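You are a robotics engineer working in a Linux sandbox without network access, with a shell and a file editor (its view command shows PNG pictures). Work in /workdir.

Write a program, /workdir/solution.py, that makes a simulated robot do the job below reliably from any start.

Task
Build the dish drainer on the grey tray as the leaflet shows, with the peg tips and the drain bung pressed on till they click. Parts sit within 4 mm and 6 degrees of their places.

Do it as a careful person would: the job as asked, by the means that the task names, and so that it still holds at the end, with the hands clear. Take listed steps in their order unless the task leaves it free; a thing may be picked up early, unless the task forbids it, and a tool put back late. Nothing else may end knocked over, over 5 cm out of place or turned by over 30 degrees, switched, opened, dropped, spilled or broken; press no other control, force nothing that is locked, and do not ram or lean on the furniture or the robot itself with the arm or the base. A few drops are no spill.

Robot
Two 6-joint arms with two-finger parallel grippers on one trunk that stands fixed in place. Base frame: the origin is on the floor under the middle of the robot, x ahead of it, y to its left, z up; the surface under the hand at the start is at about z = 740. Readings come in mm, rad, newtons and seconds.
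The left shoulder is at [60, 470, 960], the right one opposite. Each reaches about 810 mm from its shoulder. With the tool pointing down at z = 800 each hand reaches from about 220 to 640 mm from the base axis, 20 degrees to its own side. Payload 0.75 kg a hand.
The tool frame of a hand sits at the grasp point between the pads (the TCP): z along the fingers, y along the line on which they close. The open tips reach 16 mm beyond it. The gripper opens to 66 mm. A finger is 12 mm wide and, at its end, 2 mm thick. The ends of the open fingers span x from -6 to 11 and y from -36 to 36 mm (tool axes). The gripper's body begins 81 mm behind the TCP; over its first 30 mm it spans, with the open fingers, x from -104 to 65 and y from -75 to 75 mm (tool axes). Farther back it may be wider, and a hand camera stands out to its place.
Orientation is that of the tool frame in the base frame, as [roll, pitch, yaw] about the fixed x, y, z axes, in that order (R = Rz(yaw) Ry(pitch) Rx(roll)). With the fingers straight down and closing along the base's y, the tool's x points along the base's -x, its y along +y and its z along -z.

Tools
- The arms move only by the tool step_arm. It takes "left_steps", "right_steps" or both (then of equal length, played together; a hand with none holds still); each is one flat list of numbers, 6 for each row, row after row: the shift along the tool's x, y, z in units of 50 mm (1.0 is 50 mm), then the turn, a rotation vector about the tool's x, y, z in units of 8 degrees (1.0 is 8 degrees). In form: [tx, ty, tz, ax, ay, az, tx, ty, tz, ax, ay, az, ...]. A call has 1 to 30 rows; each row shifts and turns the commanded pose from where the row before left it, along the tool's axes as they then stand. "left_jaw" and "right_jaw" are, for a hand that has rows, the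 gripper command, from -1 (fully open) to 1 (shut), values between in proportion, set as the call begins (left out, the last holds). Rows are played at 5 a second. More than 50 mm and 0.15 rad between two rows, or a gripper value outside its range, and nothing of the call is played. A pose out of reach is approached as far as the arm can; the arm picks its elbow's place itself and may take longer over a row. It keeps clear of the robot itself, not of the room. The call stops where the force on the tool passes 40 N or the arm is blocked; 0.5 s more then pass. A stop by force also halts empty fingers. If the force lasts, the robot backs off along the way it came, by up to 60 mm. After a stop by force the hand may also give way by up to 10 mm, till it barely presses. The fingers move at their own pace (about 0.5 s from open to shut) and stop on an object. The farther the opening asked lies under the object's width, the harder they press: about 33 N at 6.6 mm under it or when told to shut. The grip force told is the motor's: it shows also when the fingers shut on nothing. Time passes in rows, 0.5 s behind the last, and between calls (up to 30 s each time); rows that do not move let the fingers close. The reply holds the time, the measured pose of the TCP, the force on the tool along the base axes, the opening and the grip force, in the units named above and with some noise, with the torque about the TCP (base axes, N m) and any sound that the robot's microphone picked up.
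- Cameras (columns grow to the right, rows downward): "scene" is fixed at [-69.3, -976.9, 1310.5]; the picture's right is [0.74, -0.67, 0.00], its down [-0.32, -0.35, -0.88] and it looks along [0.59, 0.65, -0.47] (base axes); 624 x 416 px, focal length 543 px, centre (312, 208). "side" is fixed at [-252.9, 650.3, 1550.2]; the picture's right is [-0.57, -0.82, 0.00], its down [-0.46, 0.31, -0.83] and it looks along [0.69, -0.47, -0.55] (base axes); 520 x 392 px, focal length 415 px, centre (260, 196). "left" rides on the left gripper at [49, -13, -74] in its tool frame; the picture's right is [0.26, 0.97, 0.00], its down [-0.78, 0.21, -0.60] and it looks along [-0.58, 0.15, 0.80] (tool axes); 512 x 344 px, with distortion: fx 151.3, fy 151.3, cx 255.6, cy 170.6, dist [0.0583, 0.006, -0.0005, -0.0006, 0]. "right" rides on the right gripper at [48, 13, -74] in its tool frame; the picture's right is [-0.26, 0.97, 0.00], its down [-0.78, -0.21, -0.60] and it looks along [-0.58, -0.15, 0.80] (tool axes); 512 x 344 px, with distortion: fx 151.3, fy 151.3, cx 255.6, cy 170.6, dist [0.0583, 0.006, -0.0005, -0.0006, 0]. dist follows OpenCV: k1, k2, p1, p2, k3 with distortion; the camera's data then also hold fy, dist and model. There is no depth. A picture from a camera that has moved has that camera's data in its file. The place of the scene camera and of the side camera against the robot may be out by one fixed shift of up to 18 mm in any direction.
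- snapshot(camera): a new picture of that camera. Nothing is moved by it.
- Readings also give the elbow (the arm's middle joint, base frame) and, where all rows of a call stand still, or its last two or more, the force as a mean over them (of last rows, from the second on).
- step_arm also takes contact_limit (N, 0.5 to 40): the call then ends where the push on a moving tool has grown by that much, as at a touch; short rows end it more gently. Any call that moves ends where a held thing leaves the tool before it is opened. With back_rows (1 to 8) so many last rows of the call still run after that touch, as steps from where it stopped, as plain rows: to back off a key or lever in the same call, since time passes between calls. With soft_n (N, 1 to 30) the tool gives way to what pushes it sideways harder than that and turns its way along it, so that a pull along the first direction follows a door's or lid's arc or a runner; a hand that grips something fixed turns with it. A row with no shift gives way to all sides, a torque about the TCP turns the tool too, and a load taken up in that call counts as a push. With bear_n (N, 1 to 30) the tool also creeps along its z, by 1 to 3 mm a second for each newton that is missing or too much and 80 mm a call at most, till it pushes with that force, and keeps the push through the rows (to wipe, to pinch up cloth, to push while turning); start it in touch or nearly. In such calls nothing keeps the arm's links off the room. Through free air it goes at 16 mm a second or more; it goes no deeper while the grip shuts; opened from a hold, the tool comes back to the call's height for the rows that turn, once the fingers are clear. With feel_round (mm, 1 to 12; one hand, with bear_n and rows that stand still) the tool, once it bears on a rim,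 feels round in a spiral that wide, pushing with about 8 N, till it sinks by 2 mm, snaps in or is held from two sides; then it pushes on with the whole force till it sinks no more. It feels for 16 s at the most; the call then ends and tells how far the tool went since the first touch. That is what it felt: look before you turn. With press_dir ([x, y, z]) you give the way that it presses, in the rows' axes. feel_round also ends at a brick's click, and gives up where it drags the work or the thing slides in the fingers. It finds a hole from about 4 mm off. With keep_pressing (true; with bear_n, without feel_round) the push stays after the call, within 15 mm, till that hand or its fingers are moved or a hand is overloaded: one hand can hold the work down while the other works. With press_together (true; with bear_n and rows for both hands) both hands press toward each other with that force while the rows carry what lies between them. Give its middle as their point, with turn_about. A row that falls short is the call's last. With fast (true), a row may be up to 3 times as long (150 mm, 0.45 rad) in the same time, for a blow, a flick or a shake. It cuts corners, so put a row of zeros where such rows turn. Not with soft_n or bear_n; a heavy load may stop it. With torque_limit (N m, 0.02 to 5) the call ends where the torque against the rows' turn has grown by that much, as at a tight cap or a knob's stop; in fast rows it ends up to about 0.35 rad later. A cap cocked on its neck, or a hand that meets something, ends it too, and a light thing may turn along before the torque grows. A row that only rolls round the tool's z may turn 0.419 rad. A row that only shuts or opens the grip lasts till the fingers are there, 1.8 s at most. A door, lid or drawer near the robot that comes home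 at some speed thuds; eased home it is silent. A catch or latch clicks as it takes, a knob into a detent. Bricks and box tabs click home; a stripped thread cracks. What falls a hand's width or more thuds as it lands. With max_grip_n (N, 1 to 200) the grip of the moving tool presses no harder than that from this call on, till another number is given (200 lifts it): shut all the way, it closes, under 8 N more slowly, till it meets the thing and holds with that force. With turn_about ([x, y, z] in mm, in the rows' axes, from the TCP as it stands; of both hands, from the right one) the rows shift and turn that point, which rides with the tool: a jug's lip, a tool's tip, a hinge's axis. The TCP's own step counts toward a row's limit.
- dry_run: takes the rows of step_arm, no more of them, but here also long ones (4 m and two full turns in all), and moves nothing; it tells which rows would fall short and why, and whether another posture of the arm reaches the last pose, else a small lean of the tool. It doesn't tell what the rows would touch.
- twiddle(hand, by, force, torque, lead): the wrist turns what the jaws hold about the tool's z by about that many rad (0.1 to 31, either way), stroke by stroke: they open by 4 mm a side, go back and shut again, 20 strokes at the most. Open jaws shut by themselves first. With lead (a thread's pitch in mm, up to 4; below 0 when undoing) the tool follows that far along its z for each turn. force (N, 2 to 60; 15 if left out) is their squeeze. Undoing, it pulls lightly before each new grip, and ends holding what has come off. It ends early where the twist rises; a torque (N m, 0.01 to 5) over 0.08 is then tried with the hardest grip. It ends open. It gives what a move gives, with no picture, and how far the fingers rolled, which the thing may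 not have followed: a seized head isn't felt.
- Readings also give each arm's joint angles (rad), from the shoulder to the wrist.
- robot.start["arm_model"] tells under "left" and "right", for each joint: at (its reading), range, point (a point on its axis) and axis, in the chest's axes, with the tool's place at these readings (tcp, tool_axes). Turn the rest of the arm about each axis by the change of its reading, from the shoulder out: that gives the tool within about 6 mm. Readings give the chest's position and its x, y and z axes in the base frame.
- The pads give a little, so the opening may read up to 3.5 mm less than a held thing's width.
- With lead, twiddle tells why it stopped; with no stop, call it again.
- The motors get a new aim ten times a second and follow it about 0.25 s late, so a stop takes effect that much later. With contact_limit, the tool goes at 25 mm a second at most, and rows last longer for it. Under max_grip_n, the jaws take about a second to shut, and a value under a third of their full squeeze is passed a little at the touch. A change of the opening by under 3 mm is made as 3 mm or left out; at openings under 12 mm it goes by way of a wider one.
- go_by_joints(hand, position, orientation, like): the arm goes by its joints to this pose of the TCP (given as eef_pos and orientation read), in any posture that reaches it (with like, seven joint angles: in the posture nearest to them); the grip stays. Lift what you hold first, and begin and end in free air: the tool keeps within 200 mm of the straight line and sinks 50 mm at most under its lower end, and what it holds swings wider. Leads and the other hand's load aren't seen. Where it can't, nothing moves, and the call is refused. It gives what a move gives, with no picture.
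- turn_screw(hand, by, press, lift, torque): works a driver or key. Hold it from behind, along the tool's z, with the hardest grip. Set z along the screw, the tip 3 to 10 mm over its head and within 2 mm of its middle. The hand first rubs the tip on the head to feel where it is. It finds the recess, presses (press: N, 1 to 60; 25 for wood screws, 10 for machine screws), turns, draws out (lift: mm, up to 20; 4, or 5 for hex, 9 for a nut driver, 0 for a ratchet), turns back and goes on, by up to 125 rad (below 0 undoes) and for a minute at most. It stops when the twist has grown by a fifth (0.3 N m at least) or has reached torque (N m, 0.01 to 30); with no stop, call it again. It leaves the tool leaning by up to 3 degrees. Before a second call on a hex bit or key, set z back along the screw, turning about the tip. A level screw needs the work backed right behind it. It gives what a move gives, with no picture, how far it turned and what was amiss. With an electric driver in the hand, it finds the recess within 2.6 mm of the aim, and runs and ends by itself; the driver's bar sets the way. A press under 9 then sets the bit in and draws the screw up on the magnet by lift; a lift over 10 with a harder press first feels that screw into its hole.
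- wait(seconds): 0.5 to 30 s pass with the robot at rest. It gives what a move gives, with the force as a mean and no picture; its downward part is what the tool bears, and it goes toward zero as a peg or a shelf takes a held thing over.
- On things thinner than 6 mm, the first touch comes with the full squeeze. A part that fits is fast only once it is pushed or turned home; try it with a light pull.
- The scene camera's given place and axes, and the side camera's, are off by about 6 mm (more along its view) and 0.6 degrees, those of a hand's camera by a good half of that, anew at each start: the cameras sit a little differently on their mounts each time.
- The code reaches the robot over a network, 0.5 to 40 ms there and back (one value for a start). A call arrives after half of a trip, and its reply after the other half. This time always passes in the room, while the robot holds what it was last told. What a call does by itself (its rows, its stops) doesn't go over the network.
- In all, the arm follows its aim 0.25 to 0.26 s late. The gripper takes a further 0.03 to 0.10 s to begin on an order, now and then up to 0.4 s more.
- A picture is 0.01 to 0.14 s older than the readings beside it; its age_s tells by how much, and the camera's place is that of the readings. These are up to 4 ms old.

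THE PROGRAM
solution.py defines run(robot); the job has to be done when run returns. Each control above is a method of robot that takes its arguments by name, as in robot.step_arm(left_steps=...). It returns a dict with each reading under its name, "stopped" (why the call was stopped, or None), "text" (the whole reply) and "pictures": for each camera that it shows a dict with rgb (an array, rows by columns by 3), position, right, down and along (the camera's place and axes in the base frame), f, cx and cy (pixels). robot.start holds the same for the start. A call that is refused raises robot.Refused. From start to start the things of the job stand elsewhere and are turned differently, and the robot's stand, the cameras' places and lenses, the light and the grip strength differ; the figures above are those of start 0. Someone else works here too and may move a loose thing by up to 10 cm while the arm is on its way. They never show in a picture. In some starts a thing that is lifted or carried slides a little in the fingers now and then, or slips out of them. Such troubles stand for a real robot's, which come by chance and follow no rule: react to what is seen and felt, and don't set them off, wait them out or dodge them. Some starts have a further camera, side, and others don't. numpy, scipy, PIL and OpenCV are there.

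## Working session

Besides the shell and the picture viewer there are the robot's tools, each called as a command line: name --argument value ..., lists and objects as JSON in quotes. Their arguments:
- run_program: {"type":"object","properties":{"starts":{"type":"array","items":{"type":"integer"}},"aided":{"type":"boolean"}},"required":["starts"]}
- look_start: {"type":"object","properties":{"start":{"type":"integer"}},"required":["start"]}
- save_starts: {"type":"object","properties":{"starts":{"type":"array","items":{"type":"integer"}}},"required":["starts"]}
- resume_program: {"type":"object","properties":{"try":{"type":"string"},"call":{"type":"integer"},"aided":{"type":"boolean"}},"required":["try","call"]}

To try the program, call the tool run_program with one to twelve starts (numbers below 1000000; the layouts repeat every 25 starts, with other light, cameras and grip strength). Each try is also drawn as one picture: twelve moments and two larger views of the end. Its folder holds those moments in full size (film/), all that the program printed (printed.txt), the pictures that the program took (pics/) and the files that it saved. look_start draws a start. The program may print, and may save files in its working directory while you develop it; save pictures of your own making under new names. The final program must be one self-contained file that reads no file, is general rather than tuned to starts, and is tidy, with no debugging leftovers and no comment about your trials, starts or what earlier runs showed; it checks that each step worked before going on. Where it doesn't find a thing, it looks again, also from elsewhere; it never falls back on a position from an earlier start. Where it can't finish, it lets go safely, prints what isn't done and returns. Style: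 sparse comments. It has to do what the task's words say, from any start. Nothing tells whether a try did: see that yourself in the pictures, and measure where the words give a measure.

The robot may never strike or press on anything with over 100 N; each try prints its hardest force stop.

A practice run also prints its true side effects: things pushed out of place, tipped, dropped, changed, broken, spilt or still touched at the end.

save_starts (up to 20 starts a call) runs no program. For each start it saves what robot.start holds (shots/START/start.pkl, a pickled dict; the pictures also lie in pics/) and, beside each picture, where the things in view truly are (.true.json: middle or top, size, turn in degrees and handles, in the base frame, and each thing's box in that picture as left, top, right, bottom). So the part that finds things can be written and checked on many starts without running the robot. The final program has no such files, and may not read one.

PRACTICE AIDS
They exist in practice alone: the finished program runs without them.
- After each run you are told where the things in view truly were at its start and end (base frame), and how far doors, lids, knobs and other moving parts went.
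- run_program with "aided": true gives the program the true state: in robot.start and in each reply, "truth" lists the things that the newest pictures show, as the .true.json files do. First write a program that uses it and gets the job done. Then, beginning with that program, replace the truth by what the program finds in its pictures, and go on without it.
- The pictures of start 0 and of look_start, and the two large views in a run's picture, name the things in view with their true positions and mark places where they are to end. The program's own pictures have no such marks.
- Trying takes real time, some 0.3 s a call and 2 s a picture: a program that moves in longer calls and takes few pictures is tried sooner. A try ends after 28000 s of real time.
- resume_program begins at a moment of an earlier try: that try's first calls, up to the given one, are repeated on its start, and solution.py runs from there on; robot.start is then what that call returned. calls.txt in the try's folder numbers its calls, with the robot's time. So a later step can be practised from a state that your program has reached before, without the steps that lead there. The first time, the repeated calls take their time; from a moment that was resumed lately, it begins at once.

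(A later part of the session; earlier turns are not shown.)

```bash
cd /workdir && cat dev/src/a_math.py dev/src/b_shapes.py
```

```text
"""Builds the dish drainer: rails, hoops, pegs, tips, bung, cup and strainer, in the leaflet's order.

The hand cameras are matched against models of the parts. One filter keeps the poses of all things
and the errors of both arms, so every grasp and fit is aimed by what the last picture showed.
Lengths are in mm and angles in rad.
"""
import copy
import functools
import itertools
from types import SimpleNamespace

import cv2
import numpy as np
from scipy.spatial import ConvexHull
from scipy.spatial.transform import Rotation

EX, EY, EZ = np.eye(3)
DEG = np.pi / 180
TABLE_Z, MAT_Z = 740.0, 750.0
inv, norm = np.linalg.inv, np.linalg.norm


def unit(v):
    return v / np.maximum(norm(v, axis=-1, keepdims=True), 1e-9)


def dot(a, b):
    return np.einsum('...i,...i->...', a, b)


def pose(p=(0, 0, 0), turn=(0, 0, 0)):
    """Poses from positions and rotation vectors, single or stacked."""
    p, turn = np.broadcast_arrays(np.asarray(p, float), np.asarray(turn, float))
    T = np.zeros(p.shape[:-1] + (4, 4))
    T[..., :3, :3] = cv2.Rodrigues(turn.copy())[0] if p.ndim == 1 else Rotation.from_rotvec(turn.copy()).as_matrix()
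    T[..., :3, 3] = p
    T[..., 3, 3] = 1
    return T


def from_axes(p, *axes):
    T = pose(p)
    u, _, v = np.linalg.svd(np.column_stack(axes))
    T[:3, :3] = u @ v
    return T


def spin(turn, about=(0, 0, 0)):
    return pose(about, turn) @ pose(-np.asarray(about, float))


def rotvec(T):
    return Rotation.from_matrix(T[..., :3, :3]).as_rotvec()


def carry(T, points):
    return points @ np.swapaxes(T[..., :3, :3], -1, -2) + (T[..., None, :3, 3] if T.ndim > 2 else T[:3, 3])


def offset(a, b):
    """The shift and the turn that lead from pose a to pose b."""
    return b[:3, 3] - a[:3, 3], rotvec(b @ inv(a))


def blend(a, b, share):
    shift, turn = offset(a, b)
    return pose(shift * share) @ spin(turn * share, a[:3, 3]) @ a


def screw(axes, through):
    """Twists (velocity at the origin, then spin) of unit turns about the axes, as columns."""
    return np.vstack([np.cross(through, axes).T, axes.T])
FULL = 2 * np.pi
ANY, BRIGHT, DARK, WARM, COOL, GREEN, RED = range(7)
TINTS = np.array([[0, 0, 0], [1, 1, 1], [-1, -1, -1], [3, 1, -4], [-1, -2, 3], [-3, 3, 0], [3, -3, 0]], np.float32) / 3


class Shape:
    """The edges of a thing that show in a picture, and the solids that hide what lies behind it.

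    A mark is a point on an edge: place, direction, the two faces' normals, radius (on a rod's outline),
    length, and how the inside differs in colour across a crease and across the outline.
    """

    def __init__(self, tint):
        self.tint, self.marks, self.rods = tint, np.zeros((0, 16)), np.zeros((0, 7))
        self.hulls, self.corners, self.probes = [], [], np.zeros((0, 4))

    @property
    def middle(self):
        return (self.probes[:, :3].min(0) + self.probes[:, :3].max(0)) / 2

    def probe(self, a, b, radius, spacing):
        """Balls along a line, by which the thing's distance from others is taken."""
        points = np.linspace(a, b, int(norm(b - a) / spacing) + 2)
        self.probes = np.unique(np.vstack([self.probes, np.c_[points, np.full(len(points), radius)].round(2)]), axis=0)

    def mark(self, points, along, face, other, radius, length, crease, outline):
        columns = [np.broadcast_to(v, points.shape) for v in (points, along, face, other)]
        rest = np.tile([radius, length, crease, self.tint if outline is None else outline], (len(points), 1))
        self.marks = np.vstack([self.marks, np.hstack(columns + [rest])])

    def line(self, a, b, face, other, count, crease=ANY, outline=None):
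        a, b = np.array(a, float), np.array(b, float)
        along = unit(np.cross(face, other))
        share = (np.arange(count)[:, None] + 0.5) / count
        self.mark(a + (b - a) * share, along, face, other, 0, norm(b - a) / count, crease, outline)

    def ring(self, centre, radius, count, up=1, wall=1, crease=BRIGHT, outline=None, arc=(0, 2 * np.pi)):
        """A round edge of a face that looks up or down; its wall looks outward (1) or inward (-1)."""
        angle = arc[0] + (np.arange(count) + 0.5) / count * (arc[1] - arc[0])
        out = np.c_[np.cos(angle), np.sin(angle), np.zeros(count)]
        other = out if wall > 0 else EZ * up
        self.mark(centre + radius * out, np.cross(EZ * up, out * wall), EZ * up, other, 0,
                  radius * (arc[1] - arc[0]) / count, crease, outline)

    def rod(self, a, b, radius, count, outline=None):
        a, b = np.array(a, float), np.array(b, float)
        self.rods = np.vstack([self.rods, np.r_[a, b, radius]])
        if radius < 6.5 and norm(b - a) > 8:
            self.probe(a + unit(b - a) * radius, b - unit(b - a) * radius, radius, 5)
        else:
            for angle in np.linspace(0, FULL, int(radius / 2) + 5, endpoint=False):
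                out = radius * np.array([np.cos(angle), np.sin(angle), 0])
                self.probe(a + out, b + out, 0, 20)
        for side in (1, -1) if count else ():
            points = a + (b - a) * (np.arange(count)[:, None] + 0.5) / count
            self.mark(points, side * unit(b - a), 0, 0, radius, norm(b - a) / count, ANY, outline)

    def hull(self, corners, spacing=20):
        corners = np.array(corners, float)
        planes = np.unique(ConvexHull(corners).equations.round(4), axis=0)
        self.corners.append(corners)
        self.hulls.append(planes)
        touching = np.abs(corners @ planes[:, :3].T + planes[:, 3]) < 0.05
        for i, j in itertools.combinations(range(len(corners)), 2):
            if (touching[i] & touching[j]).sum() > 1:
                self.probe(corners[i], corners[j], 0, spacing)

    def box(self, low, high, counts):
        self.hull(list(itertools.product(*zip(low, high))))
        for (i, j, k), si, sj in itertools.product(((2, 1, 0), (2, 0, 1), (0, 1, 2)), (0, 1), (0, 1)):
            a = np.array(low, float)
            a[i], a[j] = (low, high)[si][i], (low, high)[sj][j]
            b = a.copy()
            b[k] = high[k]
            self.line(a, b, np.eye(3)[i] * (2 * si - 1), np.eye(3)[j] * (2 * sj - 1), counts[k],
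                      BRIGHT if i == 2 and si else ANY)

    def rounded(self, low, high, radius, z, counts, **style):
        (x0, y0), (x1, y1) = np.add(low, radius), np.subtract(high, radius)
        corners = np.array([(x1, y1, z), (x0, y1, z), (x0, y0, z), (x1, y0, z)], float)
        for i, out in enumerate((EY, -EX, -EY, EX)):
            self.ring(corners[i], radius, 4, arc=(i * np.pi / 2, (i + 1) * np.pi / 2), **style)
            self.line(corners[i] + out * radius, corners[(i + 1) % 4] + out * radius, EZ, out, counts[i % 2], **style)


class D:
    floor, rim_z, rim_x, rim_y, rim_r = 5, 15, 160, 110, 17.4
    pin_r, pin_top, pin_z, pin_h = 4.2, 3, 17, 22
    hx, hy0, hy1, hp, py, pp = -36, -76, 20, 104, 80, 118
    ring_x, ring_y, ring_r, ring_ri, ring_z = 118, -58, 32.2, 28.7, 18
    boss_x, boss_y, boss_r, boss_ri, boss_z = 122, 28, 8, 4, 13.3
    pinhole, hole, peghole = 4.63, 3.2, 6.2
    ho_x0, ho_x1, ho_y, ho_z = -147.4, 64.8, 104, 22
    mat_x0, mat_x1, mat_y0, mat_y1 = -250.3, 77.5, -749, 129.5
    hoop_w, hoop_z, hoop_c, hoop_r = 48, 88, 23.3, 3
    peg_r, peg_top = 6, 5.2
    tip_r, tip_z, tip_r2 = 9.8, 12, 8.3
    cup_ri, str_t, str_r, knob_r, knob_z, knob_z2 = 25, 3.8, 4, 8.1, 78.7, 87.3
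    bung_r, bung_z, bung_r2, bung_h = 12, 14, 6.5, 24
    fax, faz, fbx, fbz, ffx, ffy, fox, foy, fay = 4.7, 16.4, -4.7, 14.7, -29.4, 7.6, 16.8, 24.3, 2.3


def tray_shape():
    s = Shape(COOL)
    s.rounded((-D.rim_x, -D.rim_y), (D.rim_x, D.rim_y), D.rim_r, D.rim_z, (50, 34), crease=BRIGHT)
    s.hull(list(itertools.product((-156, 156), (-106, 106), (0, D.floor))))
    pins = [(D.hx + g * D.hp, y) for g in (-1, 1) for y in (D.hy0, D.hy1)] + [(g * D.pp, D.py) for g in (-1, 1)]
    for x, y in pins:
        s.rod((x, y, D.floor), (x, y, D.pin_z), D.pin_r, 5, ANY)
        s.ring((x, y, D.pin_h), D.pin_top, 10, outline=BRIGHT)
    s.ring((D.ring_x, D.ring_y, D.ring_z), D.ring_r, 60, outline=BRIGHT)
    s.ring((D.ring_x, D.ring_y, D.ring_z), D.ring_ri, 56, wall=-1)
    s.ring((D.boss_x, D.boss_y, D.boss_z), D.boss_r, 20, outline=BRIGHT)
    s.ring((D.boss_x, D.boss_y, D.boss_z), D.boss_ri, 12, wall=-1)
    s.probes = np.vstack([s.probes, s.marks[:, :4] * [1, 1, 1, 0]])
    return s


def rail_shape(length, width, height, holes):
    s = Shape(WARM)
    s.box((-length / 2, -width / 2, 0), (length / 2, width / 2, height), (50, 5, 4))
    for x, radius in holes:
        s.ring((x, 0, height), radius, 14, wall=-1)
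    return s


def bench_shape():
    """The green mat with the packing block on it, from the middle of the hoops."""
    s = Shape(WARM)
    s.box((D.ho_x0, -D.ho_y, 0), (D.ho_x1, D.ho_y, D.ho_z), (40, 40, 4))
    s.rounded((D.mat_x0, D.mat_y0), (D.mat_x1, D.mat_y1), 15, 0, (55, 145), crease=BRIGHT, outline=GREEN)
    return s


def hoop_shape():
    s = Shape(ANY)
    bend = [(D.hoop_w - D.hoop_c * (1 - np.cos(a)), D.hoop_z - D.hoop_c * (1 - np.sin(a))) for a in np.linspace(0, np.pi / 2, 5)]
    half = [(D.hoop_w, 0)] + bend
    path = half + [(-x, z) for x, z in half[::-1]]
    for (x0, z0), (x1, z1) in zip(path, path[1:]):
        s.rod((x0, 0, z0), (x1, 0, z1), D.hoop_r, 20 if np.hypot(x1 - x0, z1 - z0) > 20 else 3)
    for x in (-D.hoop_w, D.hoop_w):
        s.ring((x, 0, 0), D.hoop_r, 8, up=-1, crease=ANY)
    return s


def stack_shape(tint, *steps):
    """A round thing from its steps: bottom, top and radius."""
    s = Shape(tint)
    for z0, z1, radius in steps:
        count = int(radius * 1.2) + 10
        s.rod((0, 0, z0), (0, 0, z1), radius, int((z1 - z0) / 3))
        s.ring((0, 0, z0), radius, count, up=-1, crease=ANY)
        s.ring((0, 0, z1), radius, count)
    return s


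def finger_shape(side):
    """From the pad's plane; it looks toward -y if side is 1."""
    s, flip = Shape(DARK), np.array([1, side, 1])
    tip, heel, back, knee = np.array([(D.fax, 0, D.faz), (D.fbx, 0, D.fbz), (D.ffx, D.ffy, -60), (D.fox, D.foy, -38)]) * flip
    thick = EY * side * D.fay
    s.hull([tip, heel, back, knee, tip + thick, heel + thick, flip * (18.7, 5.7, -40), flip * (-20, 25, -60)])
    s.hull([flip * (x, y, z) for x, z in ((18.7, -39), (25, -44), (27.5, -51), (25, -58), (19.5, -61), (-19, -60)) for y in (6, 24)])
    s.hull([flip * c for c in itertools.product((-20, 19.5), (7, 25), (-81, -60))])
    for a, b, out, count in ((tip + thick, blend_points(tip + thick, knee, 0.55), EY * side + EX, 16), (tip, heel, EZ, 4),
                             (heel, blend_points(heel, back, 0.85), -EX - EY * side, 20)):
        eye = np.array([48, -side * 20, -74]) - a
        along = unit(b - a) * np.sign(np.cross(b - a, eye) @ out)
        s.mark(a + (b - a) * (np.arange(count)[:, None] + 0.5) / count, along, unit(eye), unit(eye), 0, norm(b - a) / count, DARK, DARK)
    return s


def blocks_shape(spacing, *blocks):
    s = Shape(ANY)
    for spans in blocks:
        s.hull(list(itertools.product(*spans)), spacing)
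    return s


def room_shape():
    """The table, the mat and the leaflet, from the middle of the hoops."""
    s = blocks_shape(1e4, ((-330, 600), (-1200, 1200), (-60, TABLE_Z - MAT_Z)), ((D.mat_x0, D.mat_x1), (D.mat_y0, D.mat_y1), (-20, 0)))
    s.hull([(x, y, z) for x, z in ((115, -10), (400, -10), (255, 280), (400, 280)) for y in (-480, 50)], 1e4)
    return s


def blend_points(a, b, share):
    return a + (b - a) * share


def make_shapes():
    cup = stack_shape(COOL, (0, 72, 28))
    cup.ring((0, 0, 72), D.cup_ri, 40, wall=-1)
    return {
        'bench': bench_shape(), 'tray': tray_shape(), 'hoop': hoop_shape(), 'cup': cup,
        'hoop rail': rail_shape(230, 22, 22, [(x, D.hole) for x in range(-85, 86, 34)] + [(x, D.pinhole) for x in (-D.hp, D.hp)]),
        'peg rail': rail_shape(260, 26, 24, [(x, D.peghole) for x in (-85, 0, 85)] + [(x, D.pinhole) for x in (-D.pp, D.pp)]),
        'peg': stack_shape(ANY, (0, 117.3, D.peg_r)),
        'tip': stack_shape(RED, (0, D.tip_z, D.tip_r), (D.tip_z, 18, D.tip_r2)),
        'bung': stack_shape(DARK, (0, D.bung_z, D.bung_r), (D.bung_z, D.bung_h, D.bung_r2)),
        'strainer': stack_shape(ANY, (0, D.str_t, 24), (D.str_t, D.knob_z, D.str_r), (D.knob_z, D.knob_z2, D.knob_r)),
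        'finger+': finger_shape(1), 'finger-': finger_shape(-1), 'room': room_shape(),
        'stand': blocks_shape(1e4, ((-200, 195), (-660, 660), (600, 840))),
        'palm': blocks_shape(25, ((-42, 39), (-80, 80), (-150, -77)), ((-110, -30), (-30, 30), (-150, -77)),
                             ((30, 72), (-38, 38), (-118, -63)), ((-50, 50), (-50, 50), (-245, -150)))}


SHAPES = make_shapes()
```

```bash
cd /workdir && cat dev/src/c_vision.py
```

```text
def outline(marks, eye):
    """Where the marks lie as seen from the eye, their outward directions, their tints and if they face it."""
    points, along, radius = marks[:, :3], marks[:, 3:6], marks[:, 12]
    sight = eye[..., None, :] - points
    first, second = (dot(unit(sight), marks[:, k:k + 3]) > 0.04 for k in (6, 9))
    across = sight - along * dot(sight, along)[..., None]
    lean = np.minimum(radius / np.maximum(norm(across, axis=-1), 1e-6), 1)[..., None]
    points = points + radius[:, None] * (unit(across) * lean + np.cross(along, unit(across)) * np.sqrt(1 - lean ** 2))
    along = np.where((first | (radius > 0))[..., None], along, -along)
    tint = np.where(first & second, marks[:, 14], marks[:, 15]).astype(int)
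    return points, along, tint, first | second | ((radius > 0) & (lean[..., 0] < 0.85))


def hidden(eye, points, things):
    """Which points have a solid between them and the eye."""
    far = norm(points - eye, axis=1)
    rays = (points - eye) / far[:, None]
    result = np.zeros(len(points), bool)
    rods = [np.zeros((0, 8))]
    if not len(points):
        return result
    for thing in things:
        T, grow = thing.T, thing.margin
        for planes in thing.shape.hulls:
            normals = planes[:, :3] @ T[:3, :3].T
            height = normals @ (eye - T[:3, 3]) + planes[:, 3] - grow
            rate = rays @ normals.T + 1e-9
            enter = np.where(rate < 0, -height / rate, 0).max(1)
            result |= (enter < np.where(rate > 0, -height / rate, 1e9).min(1)) & (enter < far - 0.5)
        own = thing.shape.rods
        rods.append(np.c_[carry(T, own[:, :3]), carry(T, own[:, 3:6]), own[:, 6] + grow, np.full(len(own), grow)])
    rods = np.vstack(rods)
    length, axis = norm(rods[:, 3:6] - rods[:, :3], axis=1), unit(rods[:, 3:6] - rods[:, :3])
    height = dot(eye - rods[:, :3], axis)
    aside = eye - rods[:, :3] - axis * height[:, None]
    rate, b = rays @ axis.T + 1e-9, rays @ aside.T
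    a = 1 - rate * rate + 1e-9
    root = b * b - a * (dot(aside, aside) - rods[:, 6] ** 2)
    i, j = np.nonzero(root > 0)
    a, b, root = a[i, j], b[i, j], np.sqrt(root[i, j])
    ends = np.array([-rods[j, 7] - height[j], length[j] + rods[j, 7] - height[j]]) / rate[i, j]
    enter, leave = np.maximum((-b - root) / a, ends.min(0)), np.minimum((root - b) / a, ends.max(0))
    result[i[(enter < leave) & (leave > 0) & (enter < far[i] - 0.5)]] = True
    return result


def edge_strength(change, tint):
    """From 0 to 1: how much a relative change of colour, going outward, is like the expected edge."""
    grey = change.mean(-1)
    size = np.sqrt(grey ** 2 + 2 * ((change - grey[..., None]) ** 2).sum(-1))
    agrees = np.clip(0.5 - dot(change, TINTS[tint]) / (0.25 * size + 0.004), 0.1, 1)
    return size ** 2 / (size ** 2 + 0.035 ** 2) * np.where(tint == ANY, 0.8, agrees)


class View:
    """One picture; its camera is a frame of the map."""

    def __init__(self, picture, camera):
        self.camera, self.rgb = camera, picture['rgb']
        self.focal = np.array([picture['f'], picture.get('fy', picture['f'])])
        self.centre = np.array([picture['cx'], picture['cy']])
        self.lens = np.array(picture.get('dist', np.zeros(5)), float)
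        self.image = cv2.GaussianBlur(self.rgb.astype(np.float32), (0, 0), 0.55)
        self.size = np.array(self.rgb.shape[1::-1])
        self.slopes, self.blockers = {}, None

    def frozen(self, fingers):
        """The same picture, with the camera and the fingers fixed where they are now."""
        result = copy.copy(self)
        result.camera = SimpleNamespace(T=self.camera.T, twists=lambda: 0)
        result.blockers = [SimpleNamespace(T=f.T, shape=f.shape, margin=f.margin) for f in fingers]
        result.clear = np.zeros(self.rgb.shape[:2], np.uint8)
        result.clear[3:-3, 3:-3] = 1
        for finger in fingers:
            for corners in finger.shape.corners:
                points = carry(inv(self.camera.T) @ finger.T, (corners[:, None] + corners).reshape(-1, 3) / 2)
                outline_pixels = cv2.convexHull(self.project(points[points[:, 2] > 5]).clip(-999, 999).astype(np.int32))
                cv2.fillConvexPoly(result.clear, outline_pixels, 0)
        result.clear = cv2.erode(result.clear, np.ones((7, 7), np.uint8))
        return result

    def project(self, points):
        """Pixels of points given in the camera's frame."""
        depth = np.maximum(points[..., 2], 1e-3)
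        x, y = np.clip(points[..., 0] / depth, -4, 4), np.clip(points[..., 1] / depth, -4, 4)
        r = x * x + y * y
        k1, k2, p1, p2, _ = self.lens
        gain = 1 + r * (k1 + r * k2) + 2 * p1 * y + 2 * p2 * x
        return np.stack([x * gain + p2 * r, y * gain + p1 * r], -1) * self.focal + self.centre

    def rays(self, pixels):
        matrix = np.array([[self.focal[0], 0, self.centre[0]], [0, self.focal[1], self.centre[1]], [0, 0, 1]])
        flat = cv2.undistortPoints(np.asarray(pixels, float).reshape(-1, 1, 2), matrix, self.lens)[:, 0]
        return np.c_[flat, np.ones(len(flat))] @ self.camera.T[:3, :3].T

    def trace(self, marks, relative):
        """Marks of a thing at poses relative to the camera: points, pixels, outward normals, weights and tints."""
        eye = -dot(np.swapaxes(relative[..., :3, :3], -1, -2), relative[..., None, :3, 3])
        points, along, tint, facing = outline(marks, eye)
        seen = carry(relative, points)
        pixels = self.project(seen)
        step = (self.project(carry(relative, points + along * 0.1)) - pixels) * 10
        inside = (pixels > 2).all(-1) & (pixels < self.size - 3).all(-1) & (seen[..., 2] > 8)
        weight = np.minimum(norm(step, axis=-1) * marks[:, 13] / 3, 1) * (facing & inside)
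        return seen, pixels, unit(step)[..., ::-1] * [-1, 1], weight, tint

    def nearest_edges(self, pixels, normals, tint, spread):
        """For each mark: how far outward the likeliest edge lies, and its strength."""
        reach = np.ceil(2.5 * spread.max()) + 1
        steps = np.arange(-reach, reach + 0.1, 0.5)
        grid = pixels[:, None] + normals[:, None] * steps[:, None]
        sideways = (normals[:, ::-1] * [-0.9, 0.9])[:, None]
        profile = sum(cv2.remap(self.image, (grid + k * sideways).astype(np.float32), None, cv2.INTER_CUBIC,
                                borderMode=cv2.BORDER_REPLICATE) for k in (-1, 0, 1)) / 3
        change, steps = profile[:, 2:] - profile[:, :-2], steps[1:-1]
        size = norm(change, axis=-1)
        worth = edge_strength(change / (profile[:, 1:-1] + 40), tint[:, None])
        worth[:, 1:-1] *= (size[:, 1:-1] >= size[:, :-2]) & (size[:, 1:-1] > size[:, 2:])
        best = np.argmax((worth * np.exp(-0.5 * (steps / spread[:, None]) ** 2))[:, 1:-1], axis=1) + 1
        rows = np.arange(len(best))
        a, b, c = (size[rows, best + k] for k in (-1, 0, 1))
        return steps[best] + 0.25 * np.clip((a - c) / np.minimum(a - 2 * b + c, -1e-6), -1, 1), worth[rows, best]

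    def response(self, pixels, normals, tint, blur):
        """Edge strength right at the pixels, in the picture blurred so far."""
        if blur not in self.slopes:
            soft = cv2.GaussianBlur(np.log(self.image + 40), (0, 0), blur)
            self.slopes[blur] = [cv2.Sobel(soft, cv2.CV_32F, i, 1 - i, ksize=1) * (0.2 + 0.25 * blur) for i in (1, 0)]
        gx, gy = (cv2.remap(g, pixels.astype(np.float32), None, cv2.INTER_LINEAR) for g in self.slopes[blur])
        nx, ny = normals[..., :1].astype(np.float32), normals[..., 1:].astype(np.float32)
        across, along = gx * nx + gy * ny, gx * ny - gy * nx
        straight = dot(across, across) / (dot(across, across) + 4 * dot(along, along) + 1e-9)
        return edge_strength(across, tint) * straight


class Frame:
    """A pose in a parent frame, with six error states in the map: shifts and turns about a pivot."""
    shape, margin = None, -0.3

    def __init__(self, chart, parent, local, sigma):
        self.chart, self.states = chart, chart.allot(6)
        self.attach(parent, local, sigma)

    def attach(self, parent, local, sigma, pivot=None):
        self.parent, self.local = parent, local
        self.pivot = np.zeros(3) if pivot is None else carry(inv(local), np.asarray(pivot, float))
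        self.chart.reset(self.states, sigma)

    @property
    def T(self):
        return self.local if self.parent is None else self.parent.T @ self.local

    def twists(self):
        """The frame's twist in the world for each state of the map."""
        if self.parent is None:
            result, axes = np.zeros((6, len(self.chart.cov))), np.eye(3)
        else:
            result, axes = self.parent.twists(), self.parent.T[:3, :3].T
        result[:3, self.states[:3]] = axes.T
        result[:, self.states[3:]] = screw(axes, carry(self.T, self.pivot))
        return result

    def correct(self, change):
        self.local = pose(change[:3]) @ spin(change[3:], carry(self.local, self.pivot)) @ self.local

    def loosen(self, sigma):
        self.chart.cov[self.states, self.states] += np.square(sigma)


class Thing(Frame):
    def __init__(self, chart, kind, parent, local, sigma):
        super().__init__(chart, parent, local, sigma)
        self.kind, self.shape = kind, SHAPES[kind]
        self.match = self.shown = 0
        chart.things.append(self)


class Chart:
    """The map: frames, their joint covariance, and how a picture corrects them."""

    def __init__(self):
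        self.cov, self.owners, self.things = np.zeros((0, 0)), [], []
        self.random = np.random.default_rng(0)

    def allot(self, count):
        first = len(self.cov)
        self.cov = np.pad(self.cov, (0, count))
        return np.arange(first, first + count)

    def reset(self, states, sigma):
        self.cov[states, :] = self.cov[:, states] = 0
        self.cov[states, states] = np.square(sigma)

    def shift(self, change):
        for owner in self.owners + self.things:
            owner.correct(change[owner.states])

    def save(self):
        return self.cov.copy(), [(owner, dict(vars(owner))) for owner in self.owners + self.things]

    def restore(self, saved):
        self.cov = saved[0].copy()
        for owner, values in saved[1]:
            vars(owner).update(values)

    def register(self, view, things, good=0.6, least=0.45, tries=3):
        """Fits things whose common place in the picture is unsure; keeps the best of some tries, if any will do."""
        before = best = self.save()
        for attempt in range(tries + 1):
            self.restore(before)
            self.fit(view, things, self.search(view, things, 700 * attempt) if attempt else None, (4, 3, 2, 1.5, 1.2, 1, 1))
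            if mean_match(things) > least:
                best, least = self.save(), mean_match(things)
            if least > good:
                break
        self.restore(best)
        return best is not before

    def relative_twists(self, view, thing):
        """How the thing moves in the camera's frame with each state."""
        back = inv(view.camera.T)
        adjoint = np.kron(np.eye(2), back[:3, :3])
        adjoint[:3, 3:] = np.cross(back[:3, 3], back[:3, :3].T).T
        return adjoint @ (thing.twists() - view.camera.twists())

    def visible(self, view, things):
        """For each thing, the marks that should show."""
        camera = view.camera.T
        traces = [view.trace(t.shape.marks, inv(camera) @ t.T) for t in things]
        points = np.vstack([tr[0][tr[3] > 0] for tr in traces])
        owner = np.concatenate([np.full((tr[3] > 0).sum(), t.margin > 0) for t, tr in zip(things, traces)])
        covered = np.zeros(len(points), bool)
        solid = [t for t in self.things if t.margin < 0]
        covered[~owner] = hidden(camera[:3, 3], carry(camera, points[~owner]), solid + view.blockers if view.blockers else self.things)
        covered[owner] = hidden(camera[:3, 3], carry(camera, points[owner]), solid)
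        result, first = {}, 0
        for thing, tr in zip(things, traces):
            marks = thing.shape.marks[tr[3] > 0]
            result[thing], first = marks[~covered[first:first + len(marks)]], first + len(marks)
        return result

    def search(self, view, things, count=1200):
        """Moves the things together to where their edges agree best, as far as their uncertainty allows."""
        camera = inv(view.camera.T)
        marks = [moved_marks(m, camera @ t.T) for t, m in self.visible(view, things).items()]
        if sum(map(len, marks)) < 12:
            return
        twists = self.relative_twists(view, things[0])
        marks = np.vstack(marks)
        seen, pixels, _, weight, _ = view.trace(marks, np.eye(4))
        if weight.sum() < 3:
            return
        pick = self.random.choice(len(marks), min(160, (weight > 0).sum()), replace=False, p=weight / weight.sum())
        marks, middle = marks[pick], seen[pick].mean(0)
        marks[:, 13] = 100
        twists[:3] += np.cross(twists[3:].T, middle).T
        cov = twists @ self.cov @ twists.T + np.diag([1e-4] * 3 + [1e-9] * 3)
        root = np.linalg.cholesky(cov)

        def place(draws):
            moves = draws @ root.T
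            return pose(moves[:, :3] + middle, moves[:, 3:]) @ pose(-middle)

        draws = self.random.normal(size=(count, 6))
        spread = np.median(norm(view.trace(marks, place(draws[:30]))[1] - pixels[pick], axis=-1))
        for blur in (5, 3.5, 2.4, 1.6, 1.1, 0.8, 0.8):
            if blur > max(0.6 * spread, 1.1):
                continue
            _, at, normals, weight, tint = view.trace(marks, place(draws))
            score = (view.response(at, normals, tint, blur) * (weight > 0)).sum(1) + 0.25 * (weight == 0).sum(1)
            best = draws[np.argsort(0.004 * dot(draws, draws) - score / len(marks))[:count // 40]]
            parents = best[self.random.integers(len(best), size=(2, count // 2))]
            draws = parents[0] + self.random.normal(size=(count // 2, 1)) * 0.25 * (parents[1] - parents[0])
            draws += self.random.normal(size=draws.shape) * self.random.uniform(0.2, 1.5, (len(draws), 1)) * min(blur / spread, 0.6)
            draws[:len(best)] = best
        moved = self.cov @ twists.T @ np.linalg.solve(cov, root @ best[0])
        self.shift(moved)
        return moved

    def fit(self, view, things=None, moved=None, spreads=(2.5, 2, 1.5, 1.2, 1, 1), keep=True):
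        """Corrects the map by the picture's edges. Each thing is told how much of it showed and matched."""
        things = self.things if things is None else things
        size = len(self.cov)
        moved = np.zeros(size) if moved is None else moved
        for turn, spread in enumerate(spreads):
            if turn in (0, len(spreads) - 2):
                for thing in things:
                    thing.match = thing.shown = 0
                shown = {t: m for t, m in self.visible(view, things).items() if len(m) > 5}
                twists = {t: self.relative_twists(view, t) for t in shown}
                if not shown:
                    return
            camera = inv(view.camera.T)
            traces = [view.trace(m, camera @ t.T) for t, m in shown.items()]
            seen, pixels, normals, weight, tint = (np.concatenate(x) for x in zip(*traces))
            gap, strength = view.nearest_edges(pixels, normals, tint, np.full(len(pixels), spread))
            push = np.stack([dot(view.project(seen + e * 0.05) - pixels, normals) / 0.05 for e in np.eye(3)], 1)
            rows = np.hstack([push, np.cross(seen, push)])
            ends = np.cumsum([0] + [len(m) for m in shown.values()])
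            change = np.zeros(size)
            for _ in range(2):
                info, pull = np.zeros((size, size)), np.zeros(size)
                for thing, a, b in zip(shown, ends, ends[1:]):
                    J, A, w = rows[a:b], twists[thing], weight[a:b]
                    miss = gap[a:b] - J @ (A @ change)
                    thing.shown = w.sum()
                    thing.match = (w * strength[a:b] * np.exp(-(miss / 0.9) ** 2)).sum() / max(w.sum(), 1e-6)
                    w = w * strength[a:b] / (1 + (miss / (0.7 * spread)) ** 2) ** 2 / 0.8 ** 2
                    own = (J.T * w) @ J
                    slack = np.hstack([np.eye(6, 3) * 0.15, screw(np.eye(3), seen[a:b].mean(0)) * 0.001])
                    damp = inv(np.eye(6) + own @ slack @ slack.T)
                    info += A.T @ (damp @ own) @ A
                    pull += A.T @ (damp @ (J.T @ (w * gap[a:b])))
                after = np.linalg.solve(np.eye(size) + self.cov @ info, self.cov)
                change = after @ (pull + info @ moved) - moved
            self.shift(change)
            moved = moved + change
        if keep:
            self.cov = (after + after.T) / 2
        return moved


def moved_marks(marks, T):
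    result = marks.copy()
    result[:, :3] = carry(T, marks[:, :3])
    result[:, 3:12] = (marks[:, 3:12].reshape(-1, 3, 3) @ T[:3, :3].T).reshape(-1, 9)
    return result


def mean_match(things):
    return sum(t.match * t.shown for t in things) / (sum(t.shown for t in things) + 3)
```

```bash
cd /workdir && cat dev/src/d_links.py dev/src/e_find.py dev/src/f_arm.py dev/src/g_solid.py
```

```text
JOINTS = [0, 1, 3, 4, 5, 6]


def about(axis, angle):
    """Stacked turns about the y axis (1) or the z axis (2)."""
    T = np.zeros(np.shape(angle) + (4, 4)) + np.eye(4)
    i, j = (axis + 1) % 3, (axis + 2) % 3
    T[..., i, i] = T[..., j, j] = np.cos(angle)
    T[..., j, i] = np.sin(angle)
    T[..., i, j] = -T[..., j, i]
    return T


def read_pose(reply, hand):
    return pose(reply[hand + '_eef_pos'], Rotation.from_euler('xyz', reply[hand + '_orientation']).as_rotvec())


class Links:
    """An arm's geometry. Its joints turn about z, y, y, z, y and z."""

    def __init__(self, start, hand):
        model = start['arm_model'][hand]
        at, axes, limits, points = (np.array(model[key])[JOINTS] for key in ('at', 'axis', 'range', 'point'))
        shoulder, elbow, wrist = points[[1, 2, 4]]
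        self.signs = np.sign([axes[0, 2], 1, 1, axes[3] @ (wrist - elbow), 1, axes[5] @ (model['tcp'] - wrist)])
        self.low, self.high = np.sort(limits * self.signs[:, None]).T
        self.shoulder = shoulder + np.round(start['chest position'], -1)
        self.upper = (elbow - shoulder) @ (about(2, at[0] * self.signs[0]) @ about(1, at[1]))[:3, :3] * [1, 0, 1]
        self.fore, self.palm = norm(wrist - elbow), norm(model['tcp'] - wrist)
        self.steps = pose([self.shoulder, 0 * EZ, self.upper, EZ * self.fore, 0 * EZ, 0 * EZ])

    def chain(self, q):
        """The frames of the six joints and of the tool."""
        frames = [np.eye(4)]
        for i, axis in enumerate((2, 1, 1, 2, 1, 2)):
            frames.append(frames[-1] @ self.steps[i] @ about(axis, q[..., i]))
        return np.stack(frames[1:] + [frames[-1] @ pose(EZ * self.palm)], -3)

    def tool(self, q):
        return self.chain(q)[..., 6, :, :]

    def twists(self, q):
        frames = self.chain(q)
        return screw(frames[range(6), :3, (2, 1, 1, 2, 1, 2)], frames[:6, :3, 3])

    def jacobian(self, q):
        """Speed of the TCP and spin of the tool for each joint."""
        result = self.twists(q)
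        result[:3] += np.cross(result[3:].T, self.tool(q)[:3, 3]).T
        return result

    def solve(self, T):
        """Joint angles for tool poses, with the elbow up; the elbow is straight where the arm falls short."""
        way = T[..., :3, 3] - T[..., :3, 2] * self.palm - self.shoulder
        length, kink = norm(self.upper), np.arctan2(self.upper[0], self.upper[2])
        bend = np.arccos(np.clip((dot(way, way) - length ** 2 - self.fore ** 2) / (2 * length * self.fore), -1, 1))
        waist = np.arctan2(way[..., 1], way[..., 0])
        lift = np.arctan2(norm(way[..., :2], axis=-1), way[..., 2]) - kink
        lift = lift - np.arctan2(self.fore * np.sin(bend), length + self.fore * np.cos(bend))
        R = about(1, -lift - bend - kink) @ about(2, -waist) @ T
        return np.stack([waist, lift, bend + kink, np.arctan2(R[..., 1, 2], R[..., 0, 2]),
                         np.arccos(np.clip(R[..., 2, 2], -1, 1)), np.arctan2(R[..., 2, 1], -R[..., 2, 0])], -1)

    def refine(self, q, T):
        """Coarse joint readings, refined by the finer reading of the pose."""
        weight = np.array([10] * 3 + [1500] * 3)
        rows = np.vstack([self.jacobian(q) * weight[:, None], np.eye(6) * 400])
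        return q + np.linalg.lstsq(rows, np.r_[np.r_[offset(self.tool(q), T)] * weight, np.zeros(6)], rcond=None)[0]

    def angles(self, reply, hand):
        return self.refine(np.array(reply[hand + '_joint angles'])[JOINTS] * self.signs, read_pose(reply, hand))

    def weight_torques(self, q):
        """Roughly what the links' weight does at each joint, in N m."""
        frames = self.chain(q)
        points, axes = frames[:, :3, 3], frames[range(6), :3, (2, 1, 1, 2, 1, 2)]
        middles = np.array([points[1] + points[2], points[2] + points[4], 1.2 * points[4] + 0.8 * points[6]]) / 2
        borne = (np.arange(6)[:, None] < [2, 4, 6]) * [0.8, 1.0, 1.0] * 9.81e-3
        return (borne * np.cross(middles - points[:6, None], axes[:, None])[..., 2]).sum(1)
def lying(kind, turn):
    """The pose in which a thing, turned so, touches a surface at height 0."""
    T = pose(turn=turn)
    marks = moved_marks(SHAPES[kind].marks, T)
    lowest = (marks[:, 2] - marks[:, 12] * np.sqrt(1 - np.minimum(marks[:, 5] ** 2, 1))).min()
    middle = (marks[:, :3].min(0) + marks[:, :3].max(0)) / 2
    return pose((-middle[0], -middle[1], -lowest)) @ T


RESTS = {kind: [(lying(kind, EX * tilt * DEG), span) for tilt, span in ways] for kind, ways in {
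    'tray': [(0, FULL)], 'hoop rail': [(0, np.pi), (90, FULL)], 'peg rail': [(0, np.pi), (90, FULL)],
    'hoop': [(90, FULL)], 'peg': [(90, np.pi)], 'tip': [(0, 0), (180, 0), (90, FULL)], 'bung': [(0, 0), (105, FULL)],
    'cup': [(0, 0), (90, FULL)], 'strainer': [(0, 0), (100.5, FULL)]}.items()}
RESTS['bench'] = [(pose(), 30 * DEG)]
CHROMA = (np.eye(3) - 1 / 3) * np.sqrt(2) + 1 / (3 * np.sqrt(3))


def from_above(kind, rest, count):
    """Some of the edges that a thing at rest shows from above: points, outward bearings and tints."""
    marks, eye = SHAPES[kind].marks, np.array([1.0, 2, 1e4])
    points, along, tint, facing = outline(moved_marks(marks, rest), eye)
    shown = facing & (np.abs(along[:, 2]) < 0.5) & ~hidden(eye, points, [SimpleNamespace(T=rest, shape=SHAPES[kind], margin=-0.3)])
    share = np.cumsum(shown * np.sqrt(marks[:, 13]))
    pick = np.searchsorted(share, (np.arange(count) + 0.5) / count * share[-1])
    return points[pick], np.arctan2(-along[pick, 0], along[pick, 1]), tint[pick]


class Mosaic:
    """The edges of some frozen views, laid on level planes, in which things are sought."""

    def __init__(self, views, low, high, cell=2.5):
        self.views, self.low, self.cell, self.layers = views, np.array(low, float), cell, {}
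        self.grid = np.moveaxis(np.mgrid[low[0]:high[0]:cell, low[1]:high[1]:cell], 0, -1).astype(np.float32)

    def layer(self, z):
        """At each cell: the edges' mean doubled direction, their mean change of colour, and if it was seen."""
        if z not in self.layers:
            points = np.dstack([self.grid, np.full(self.grid.shape[:2], z, np.float32)])
            total, weights = np.zeros(points.shape[:2] + (8,), np.float32), np.zeros(points.shape[:2], np.float32)
            for view in self.views:
                seen = carry(inv(view.camera.T).astype(np.float32), points)
                pixels = view.project(seen).astype(np.float32)
                weight = cv2.remap(view.clear, pixels, None, cv2.INTER_NEAREST) * (seen[..., 2] > 20)
                if not weight.any():
                    continue
                weight = weight / (dot(seen, seen) / (view.focal[0] * (view.camera.T[2, 3] - z)) + 1) ** 3
                flat = cv2.remap(np.log(view.image + 40) @ CHROMA.astype(np.float32), pixels, None, cv2.INTER_LINEAR)
                flat = cv2.GaussianBlur(flat, (0, 0), 0.6)
                gx, gy = (cv2.Sobel(flat, cv2.CV_32F, i, 1 - i, scale=1 / 8) for i in (0, 1))
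                scale = 1 / np.sqrt(dot(gx, gx) + dot(gy, gy) + 0.03 ** 2)[..., None]
                gx, gy = gx * scale, gy * scale
                total += np.dstack([dot(gx, gx) - dot(gy, gy), 2 * dot(gx, gy), gx, gy]) * weight[..., None]
                weights += weight
            self.layers[z] = total / (weights[..., None] + 1e-9), weights > 0
        return self.layers[z]

    def response(self, z, bearing, tint):
        fields, seen = self.layer(z)
        strength = np.maximum(fields[..., :2] @ np.float32([np.cos(2 * bearing), np.sin(2 * bearing)]), 0)
        colour = unit(TINTS[tint] @ CHROMA)
        agrees = 0.55 - 1.5 * fields[..., 2:] @ np.float32(np.r_[colour * np.cos(bearing), colour * np.sin(bearing)])
        return np.where(seen, strength * (0.8 if tint == ANY else np.clip(agrees, 0.1, 1)), np.float32(0.12))

    def seek(self, kind, rest, span, floor, count, allowed=None):
        """The likeliest poses of a thing that lies so on a surface at that height, with their scores."""
        points, bearings, tints = from_above(kind, rest, 120 if kind in ('tray', 'bench') else 56)
        radius = norm(points[:, :2], axis=1).max()
        pad, (rows, columns) = int(radius / self.cell) + 2, self.grid.shape[:2]
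        heights = np.round((points[:, 2] + floor) / 4) * 4
        best, best_yaw, maps = np.zeros((rows, columns), np.float32), np.zeros((rows, columns), np.float32), {}
        for yaw in np.linspace(-span / 2, span / 2, int(span * radius / self.cell / 1.3) + 1, endpoint=False):
            cells = np.round(carry(pose(turn=EZ * yaw), points)[:, :2] / self.cell).astype(int) + pad
            total = np.zeros((rows, columns), np.float32)
            for (i, j), z, sector, tint in zip(cells, heights, np.round((bearings + yaw) / FULL * 24) % 24, tints):
                if (z, sector, tint) not in maps:
                    maps[z, sector, tint] = np.pad(self.response(z, sector * FULL / 24, tint), pad, constant_values=0.12)
                total += maps[z, sector, tint][i:i + rows, j:j + columns]
            best_yaw[total > best] = yaw
            np.maximum(best, total, out=best)
        best *= (1 if allowed is None else allowed(self.grid)) / np.float32(len(points))
        found = []
        for _ in range(count):
            i, j = np.unravel_index(best.argmax(), best.shape)
            found.append((best[i, j], pose((*self.grid[i, j], floor), EZ * best_yaw[i, j]) @ rest))
            reach = int(max(12, radius / 8) / self.cell)
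            best[max(i - reach, 0):i + reach + 1, max(j - reach, 0):j + reach + 1] = 0
        return found
OFFSETS = np.array([15, 10, 10, 45, 25, 50]) * 1e-3
WANDER = 1.2e-3
SAG = np.array([0, 2.72, 1.45, 12, 10, 0]) * 1e-3
FRICTION, LOAD_FRICTION = np.array([2.7, 6.8, 8.8, 3.4, 5, 2.8]) * 1e-3, np.array([0, 1.58, 0, 0, 0, 0]) * 1e-3
GIVE = np.array([6, 4, 4.4, 40, 25, 60]) * 1e-3
OPEN = 66.0


def camera_pose(picture):
    return from_axes(picture['position'], picture['right'], picture['down'], picture['along'])


def eased(length, step):
    """Shares of a way for rows that start and end gently."""
    count = int(length / step) + 1 + (length > 0.5 * step) + (length > 2 * step)
    speed = np.minimum(np.minimum(np.arange(count), np.arange(count)[::-1]) + 1, 3)
    return np.cumsum(speed) / speed.sum()


class Arm:
    """An arm as a frame of the map, which holds what has to be added to the joint readings."""

    def __init__(self, world, hand):
        start = world.robot.start
        self.world, self.hand, self.links = world, hand, Links(start, hand)
        self.states, self.errors = world.allot(12), np.zeros(12)
        world.reset(self.states, np.r_[OFFSETS, [WANDER] * 6])
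        self.reading, self.aim, self.held = self.links.angles(start, hand), None, None
        self.mount = inv(read_pose(start, hand)) @ camera_pose(world.picture(hand))
        self.camera = Frame(world, self, self.mount, [3.5] * 3 + [0.008] * 3)
        self.fingers = [Thing(world, kind, self, pose(), [0.1, 0.2, 0.1] + [0.001] * 3) for kind in ('finger+', 'finger-')]
        self.fingers[0].margin = self.fingers[1].margin = 1.5
        self.width = 0
        world.owners += [self, self.camera]
        self.read(start)

    @property
    def bias(self):
        return self.errors[:6] + self.errors[6:]

    def correct(self, change):
        self.errors = self.errors + change
        self.q = self.reading + self.bias
        self.T = self.links.tool(self.q)
        self.joint_twists = None

    def twists(self):
        if self.joint_twists is None:
            self.joint_twists = np.tile(self.links.twists(self.q), 2)
        result = np.zeros((6, len(self.world.cov)))
        result[:, self.states] = self.joint_twists
        return result

    def turn_to(self, reading):
        """Takes new joint readings; the part of the errors that goes with the posture fades."""
        kept, cov, states = np.exp(-norm(reading - self.reading) / 0.6), self.world.cov, self.states[6:]
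        cov[states, :] *= kept
        cov[:, states] *= kept
        cov[states, states] += WANDER ** 2 * (1 - kept ** 2)
        self.reading = reading
        self.correct(np.r_[np.zeros(6), self.errors[6:] * (kept - 1)])

    def read(self, reply):
        self.turn_to(self.links.angles(reply, self.hand))
        for finger, side in zip(self.fingers, (1, -1)):
            finger.local = pose(EY * side * (reply[self.hand + '_width'] - self.width) / 2) @ finger.local
        self.width = reply[self.hand + '_width']
        self.force = np.array(reply.get(self.hand + '_mean force', reply[self.hand + '_ft_force']))

    def snapshot(self):
        picture = self.world.picture(self.hand)
        self.turn_to(self.links.refine(self.reading, camera_pose(picture) @ inv(self.mount)))
        view = View(picture, self.camera)
        view.reading = self.reading
        return view

    def aim_for(self, q, turning):
        """The joint command that brings the arm to q against its sag and its friction."""
        load = self.links.weight_torques(q)
        return q - self.bias - SAG * load + (FRICTION + LOAD_FRICTION * np.abs(load)) * np.tanh(turning / 7e-4)

    def push_for(self, force, at):
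        """What to add to the joint command for the arm to press with that force at that point."""
        return GIVE * (self.links.twists(self.q).T @ np.r_[force, np.cross(at, force)]) * 1e-3

    def anchor(self):
        """Makes the commanded pose known, in free air."""
        aim = self.aim_for(self.q, np.zeros(6))
        T = self.links.tool(aim)
        angles = np.insert(aim * self.links.signs, 2, 0)
        self.world.call('go_by_joints', hand=self.hand, position=T[:3, 3].tolist(), like=angles.tolist(),
                        orientation=Rotation.from_matrix(T[:3, :3]).as_euler('xyz').tolist())
        self.aim = aim

    def play(self, aims, opening=None, **options):
        """Sends joint commands as rows; a stop ends it."""
        if opening is not None:
            options[self.hand + '_jaw'] = float(np.clip(1 - 2 * opening / OPEN, -1, 1))
        for first in range(0, len(aims), 30):
            poses = self.links.tool(np.vstack([self.aim, aims[first:first + 30]]))
            steps = inv(poses[:-1]) @ poses[1:]
            rows = np.hstack([steps[:, :3, 3] / 50, rotvec(steps) / (8 * DEG)]).round(6)
            reply = self.world.call('step_arm', **{self.hand + '_steps': rows.ravel().tolist()}, **options)
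            self.aim = aims[first:first + 30][-1]
            if reply['stopped']:
                break
        return reply

    def follow(self, path, opening=None, rest=1, **options):
        """Goes through true joint angles, one row each."""
        aims, last, turning = [], self.q, np.zeros(6)
        for q in path:
            turning = q - last if (q != last).any() else turning
            aims.append(self.aim_for(q, turning))
            last = q
        return self.play(np.array(aims + aims[-1:] * rest), opening, **options)

    def swing(self, start, end, step=34):
        """Joint angles on the straight way between two postures."""
        poses = self.links.tool(start + (end - start) * np.linspace(0, 1, 13)[:, None])
        steps = inv(poses[:-1]) @ poses[1:]
        length = 12 * max(norm(steps[:, :3, 3], axis=1).max(), 300 * norm(rotvec(steps), axis=1).max())
        return list(start + (end - start) * eased(max(length, 150 * np.abs(end - start).max()), step)[:, None])

    def line(self, start, end, step=20):
        """Joint angles on the straight way between two tool poses."""
        shift, turn = offset(start, end)
        shares = eased(max(norm(shift), 300 * norm(turn)), step)
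        return list(self.links.solve(np.array([blend(start, end, share) for share in shares])))
class Solid:
    """Some placed shapes as one body, for telling how far it is from others."""

    def __init__(self, things):
        rods, planes, probes = [np.zeros((0, 7))], [], [np.zeros((0, 4))]
        for thing in things:
            T, shape = thing.T, thing.shape
            rods.append(np.c_[carry(T, shape.rods[:, :3]), carry(T, shape.rods[:, 3:6]), shape.rods[:, 6]])
            planes += [hull @ inv(T) for hull in shape.hulls]
            probes.append(np.c_[carry(T, shape.probes[:, :3]), shape.probes[:, 3]])
        rods, self.probes = np.vstack(rods), np.vstack(probes).astype(np.float32)
        self.centres, self.radii = ((rods[:, :3] + rods[:, 3:6]) / 2).astype(np.float32), rods[:, 6].astype(np.float32)
        self.halves, self.axes = norm(rods[:, :3] - self.centres, axis=1).astype(np.float32), unit(rods[:, :3] - self.centres).astype(np.float32)
        self.planes = np.vstack(planes + [[0, 0, 0, 999]]).astype(np.float32)
        self.firsts = np.cumsum([0] + [len(hull) for hull in planes])

    def distance(self, points):
        points = points.astype(np.float32)
        result = np.maximum.reduceat(self.planes[:, :3] @ points.T + self.planes[:, 3:], self.firsts).min(0)
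        if len(self.radii):
            along = points @ self.axes.T - dot(self.centres, self.axes)
            square = dot(points, points)[:, None] - 2 * points @ self.centres.T + dot(self.centres, self.centres) - along ** 2
            result = np.minimum(result, np.maximum(np.sqrt(np.abs(square)) - self.radii, np.abs(along) - self.halves).min(1))
        return result

    def gap(self, other, T):
        """The distance to another solid that is carried by T."""
        theirs, ours = carry(T, other.probes[:, :3]), self.probes
        ours = ours[((ours[:, :3] > theirs.min(0) - 30) & (ours[:, :3] < theirs.max(0) + 30)).all(1)]
        return min((self.distance(theirs) - other.probes[:, 3]).min(),
                   (other.distance(carry(inv(T), ours[:, :3])) - ours[:, 3]).min(initial=99))
```

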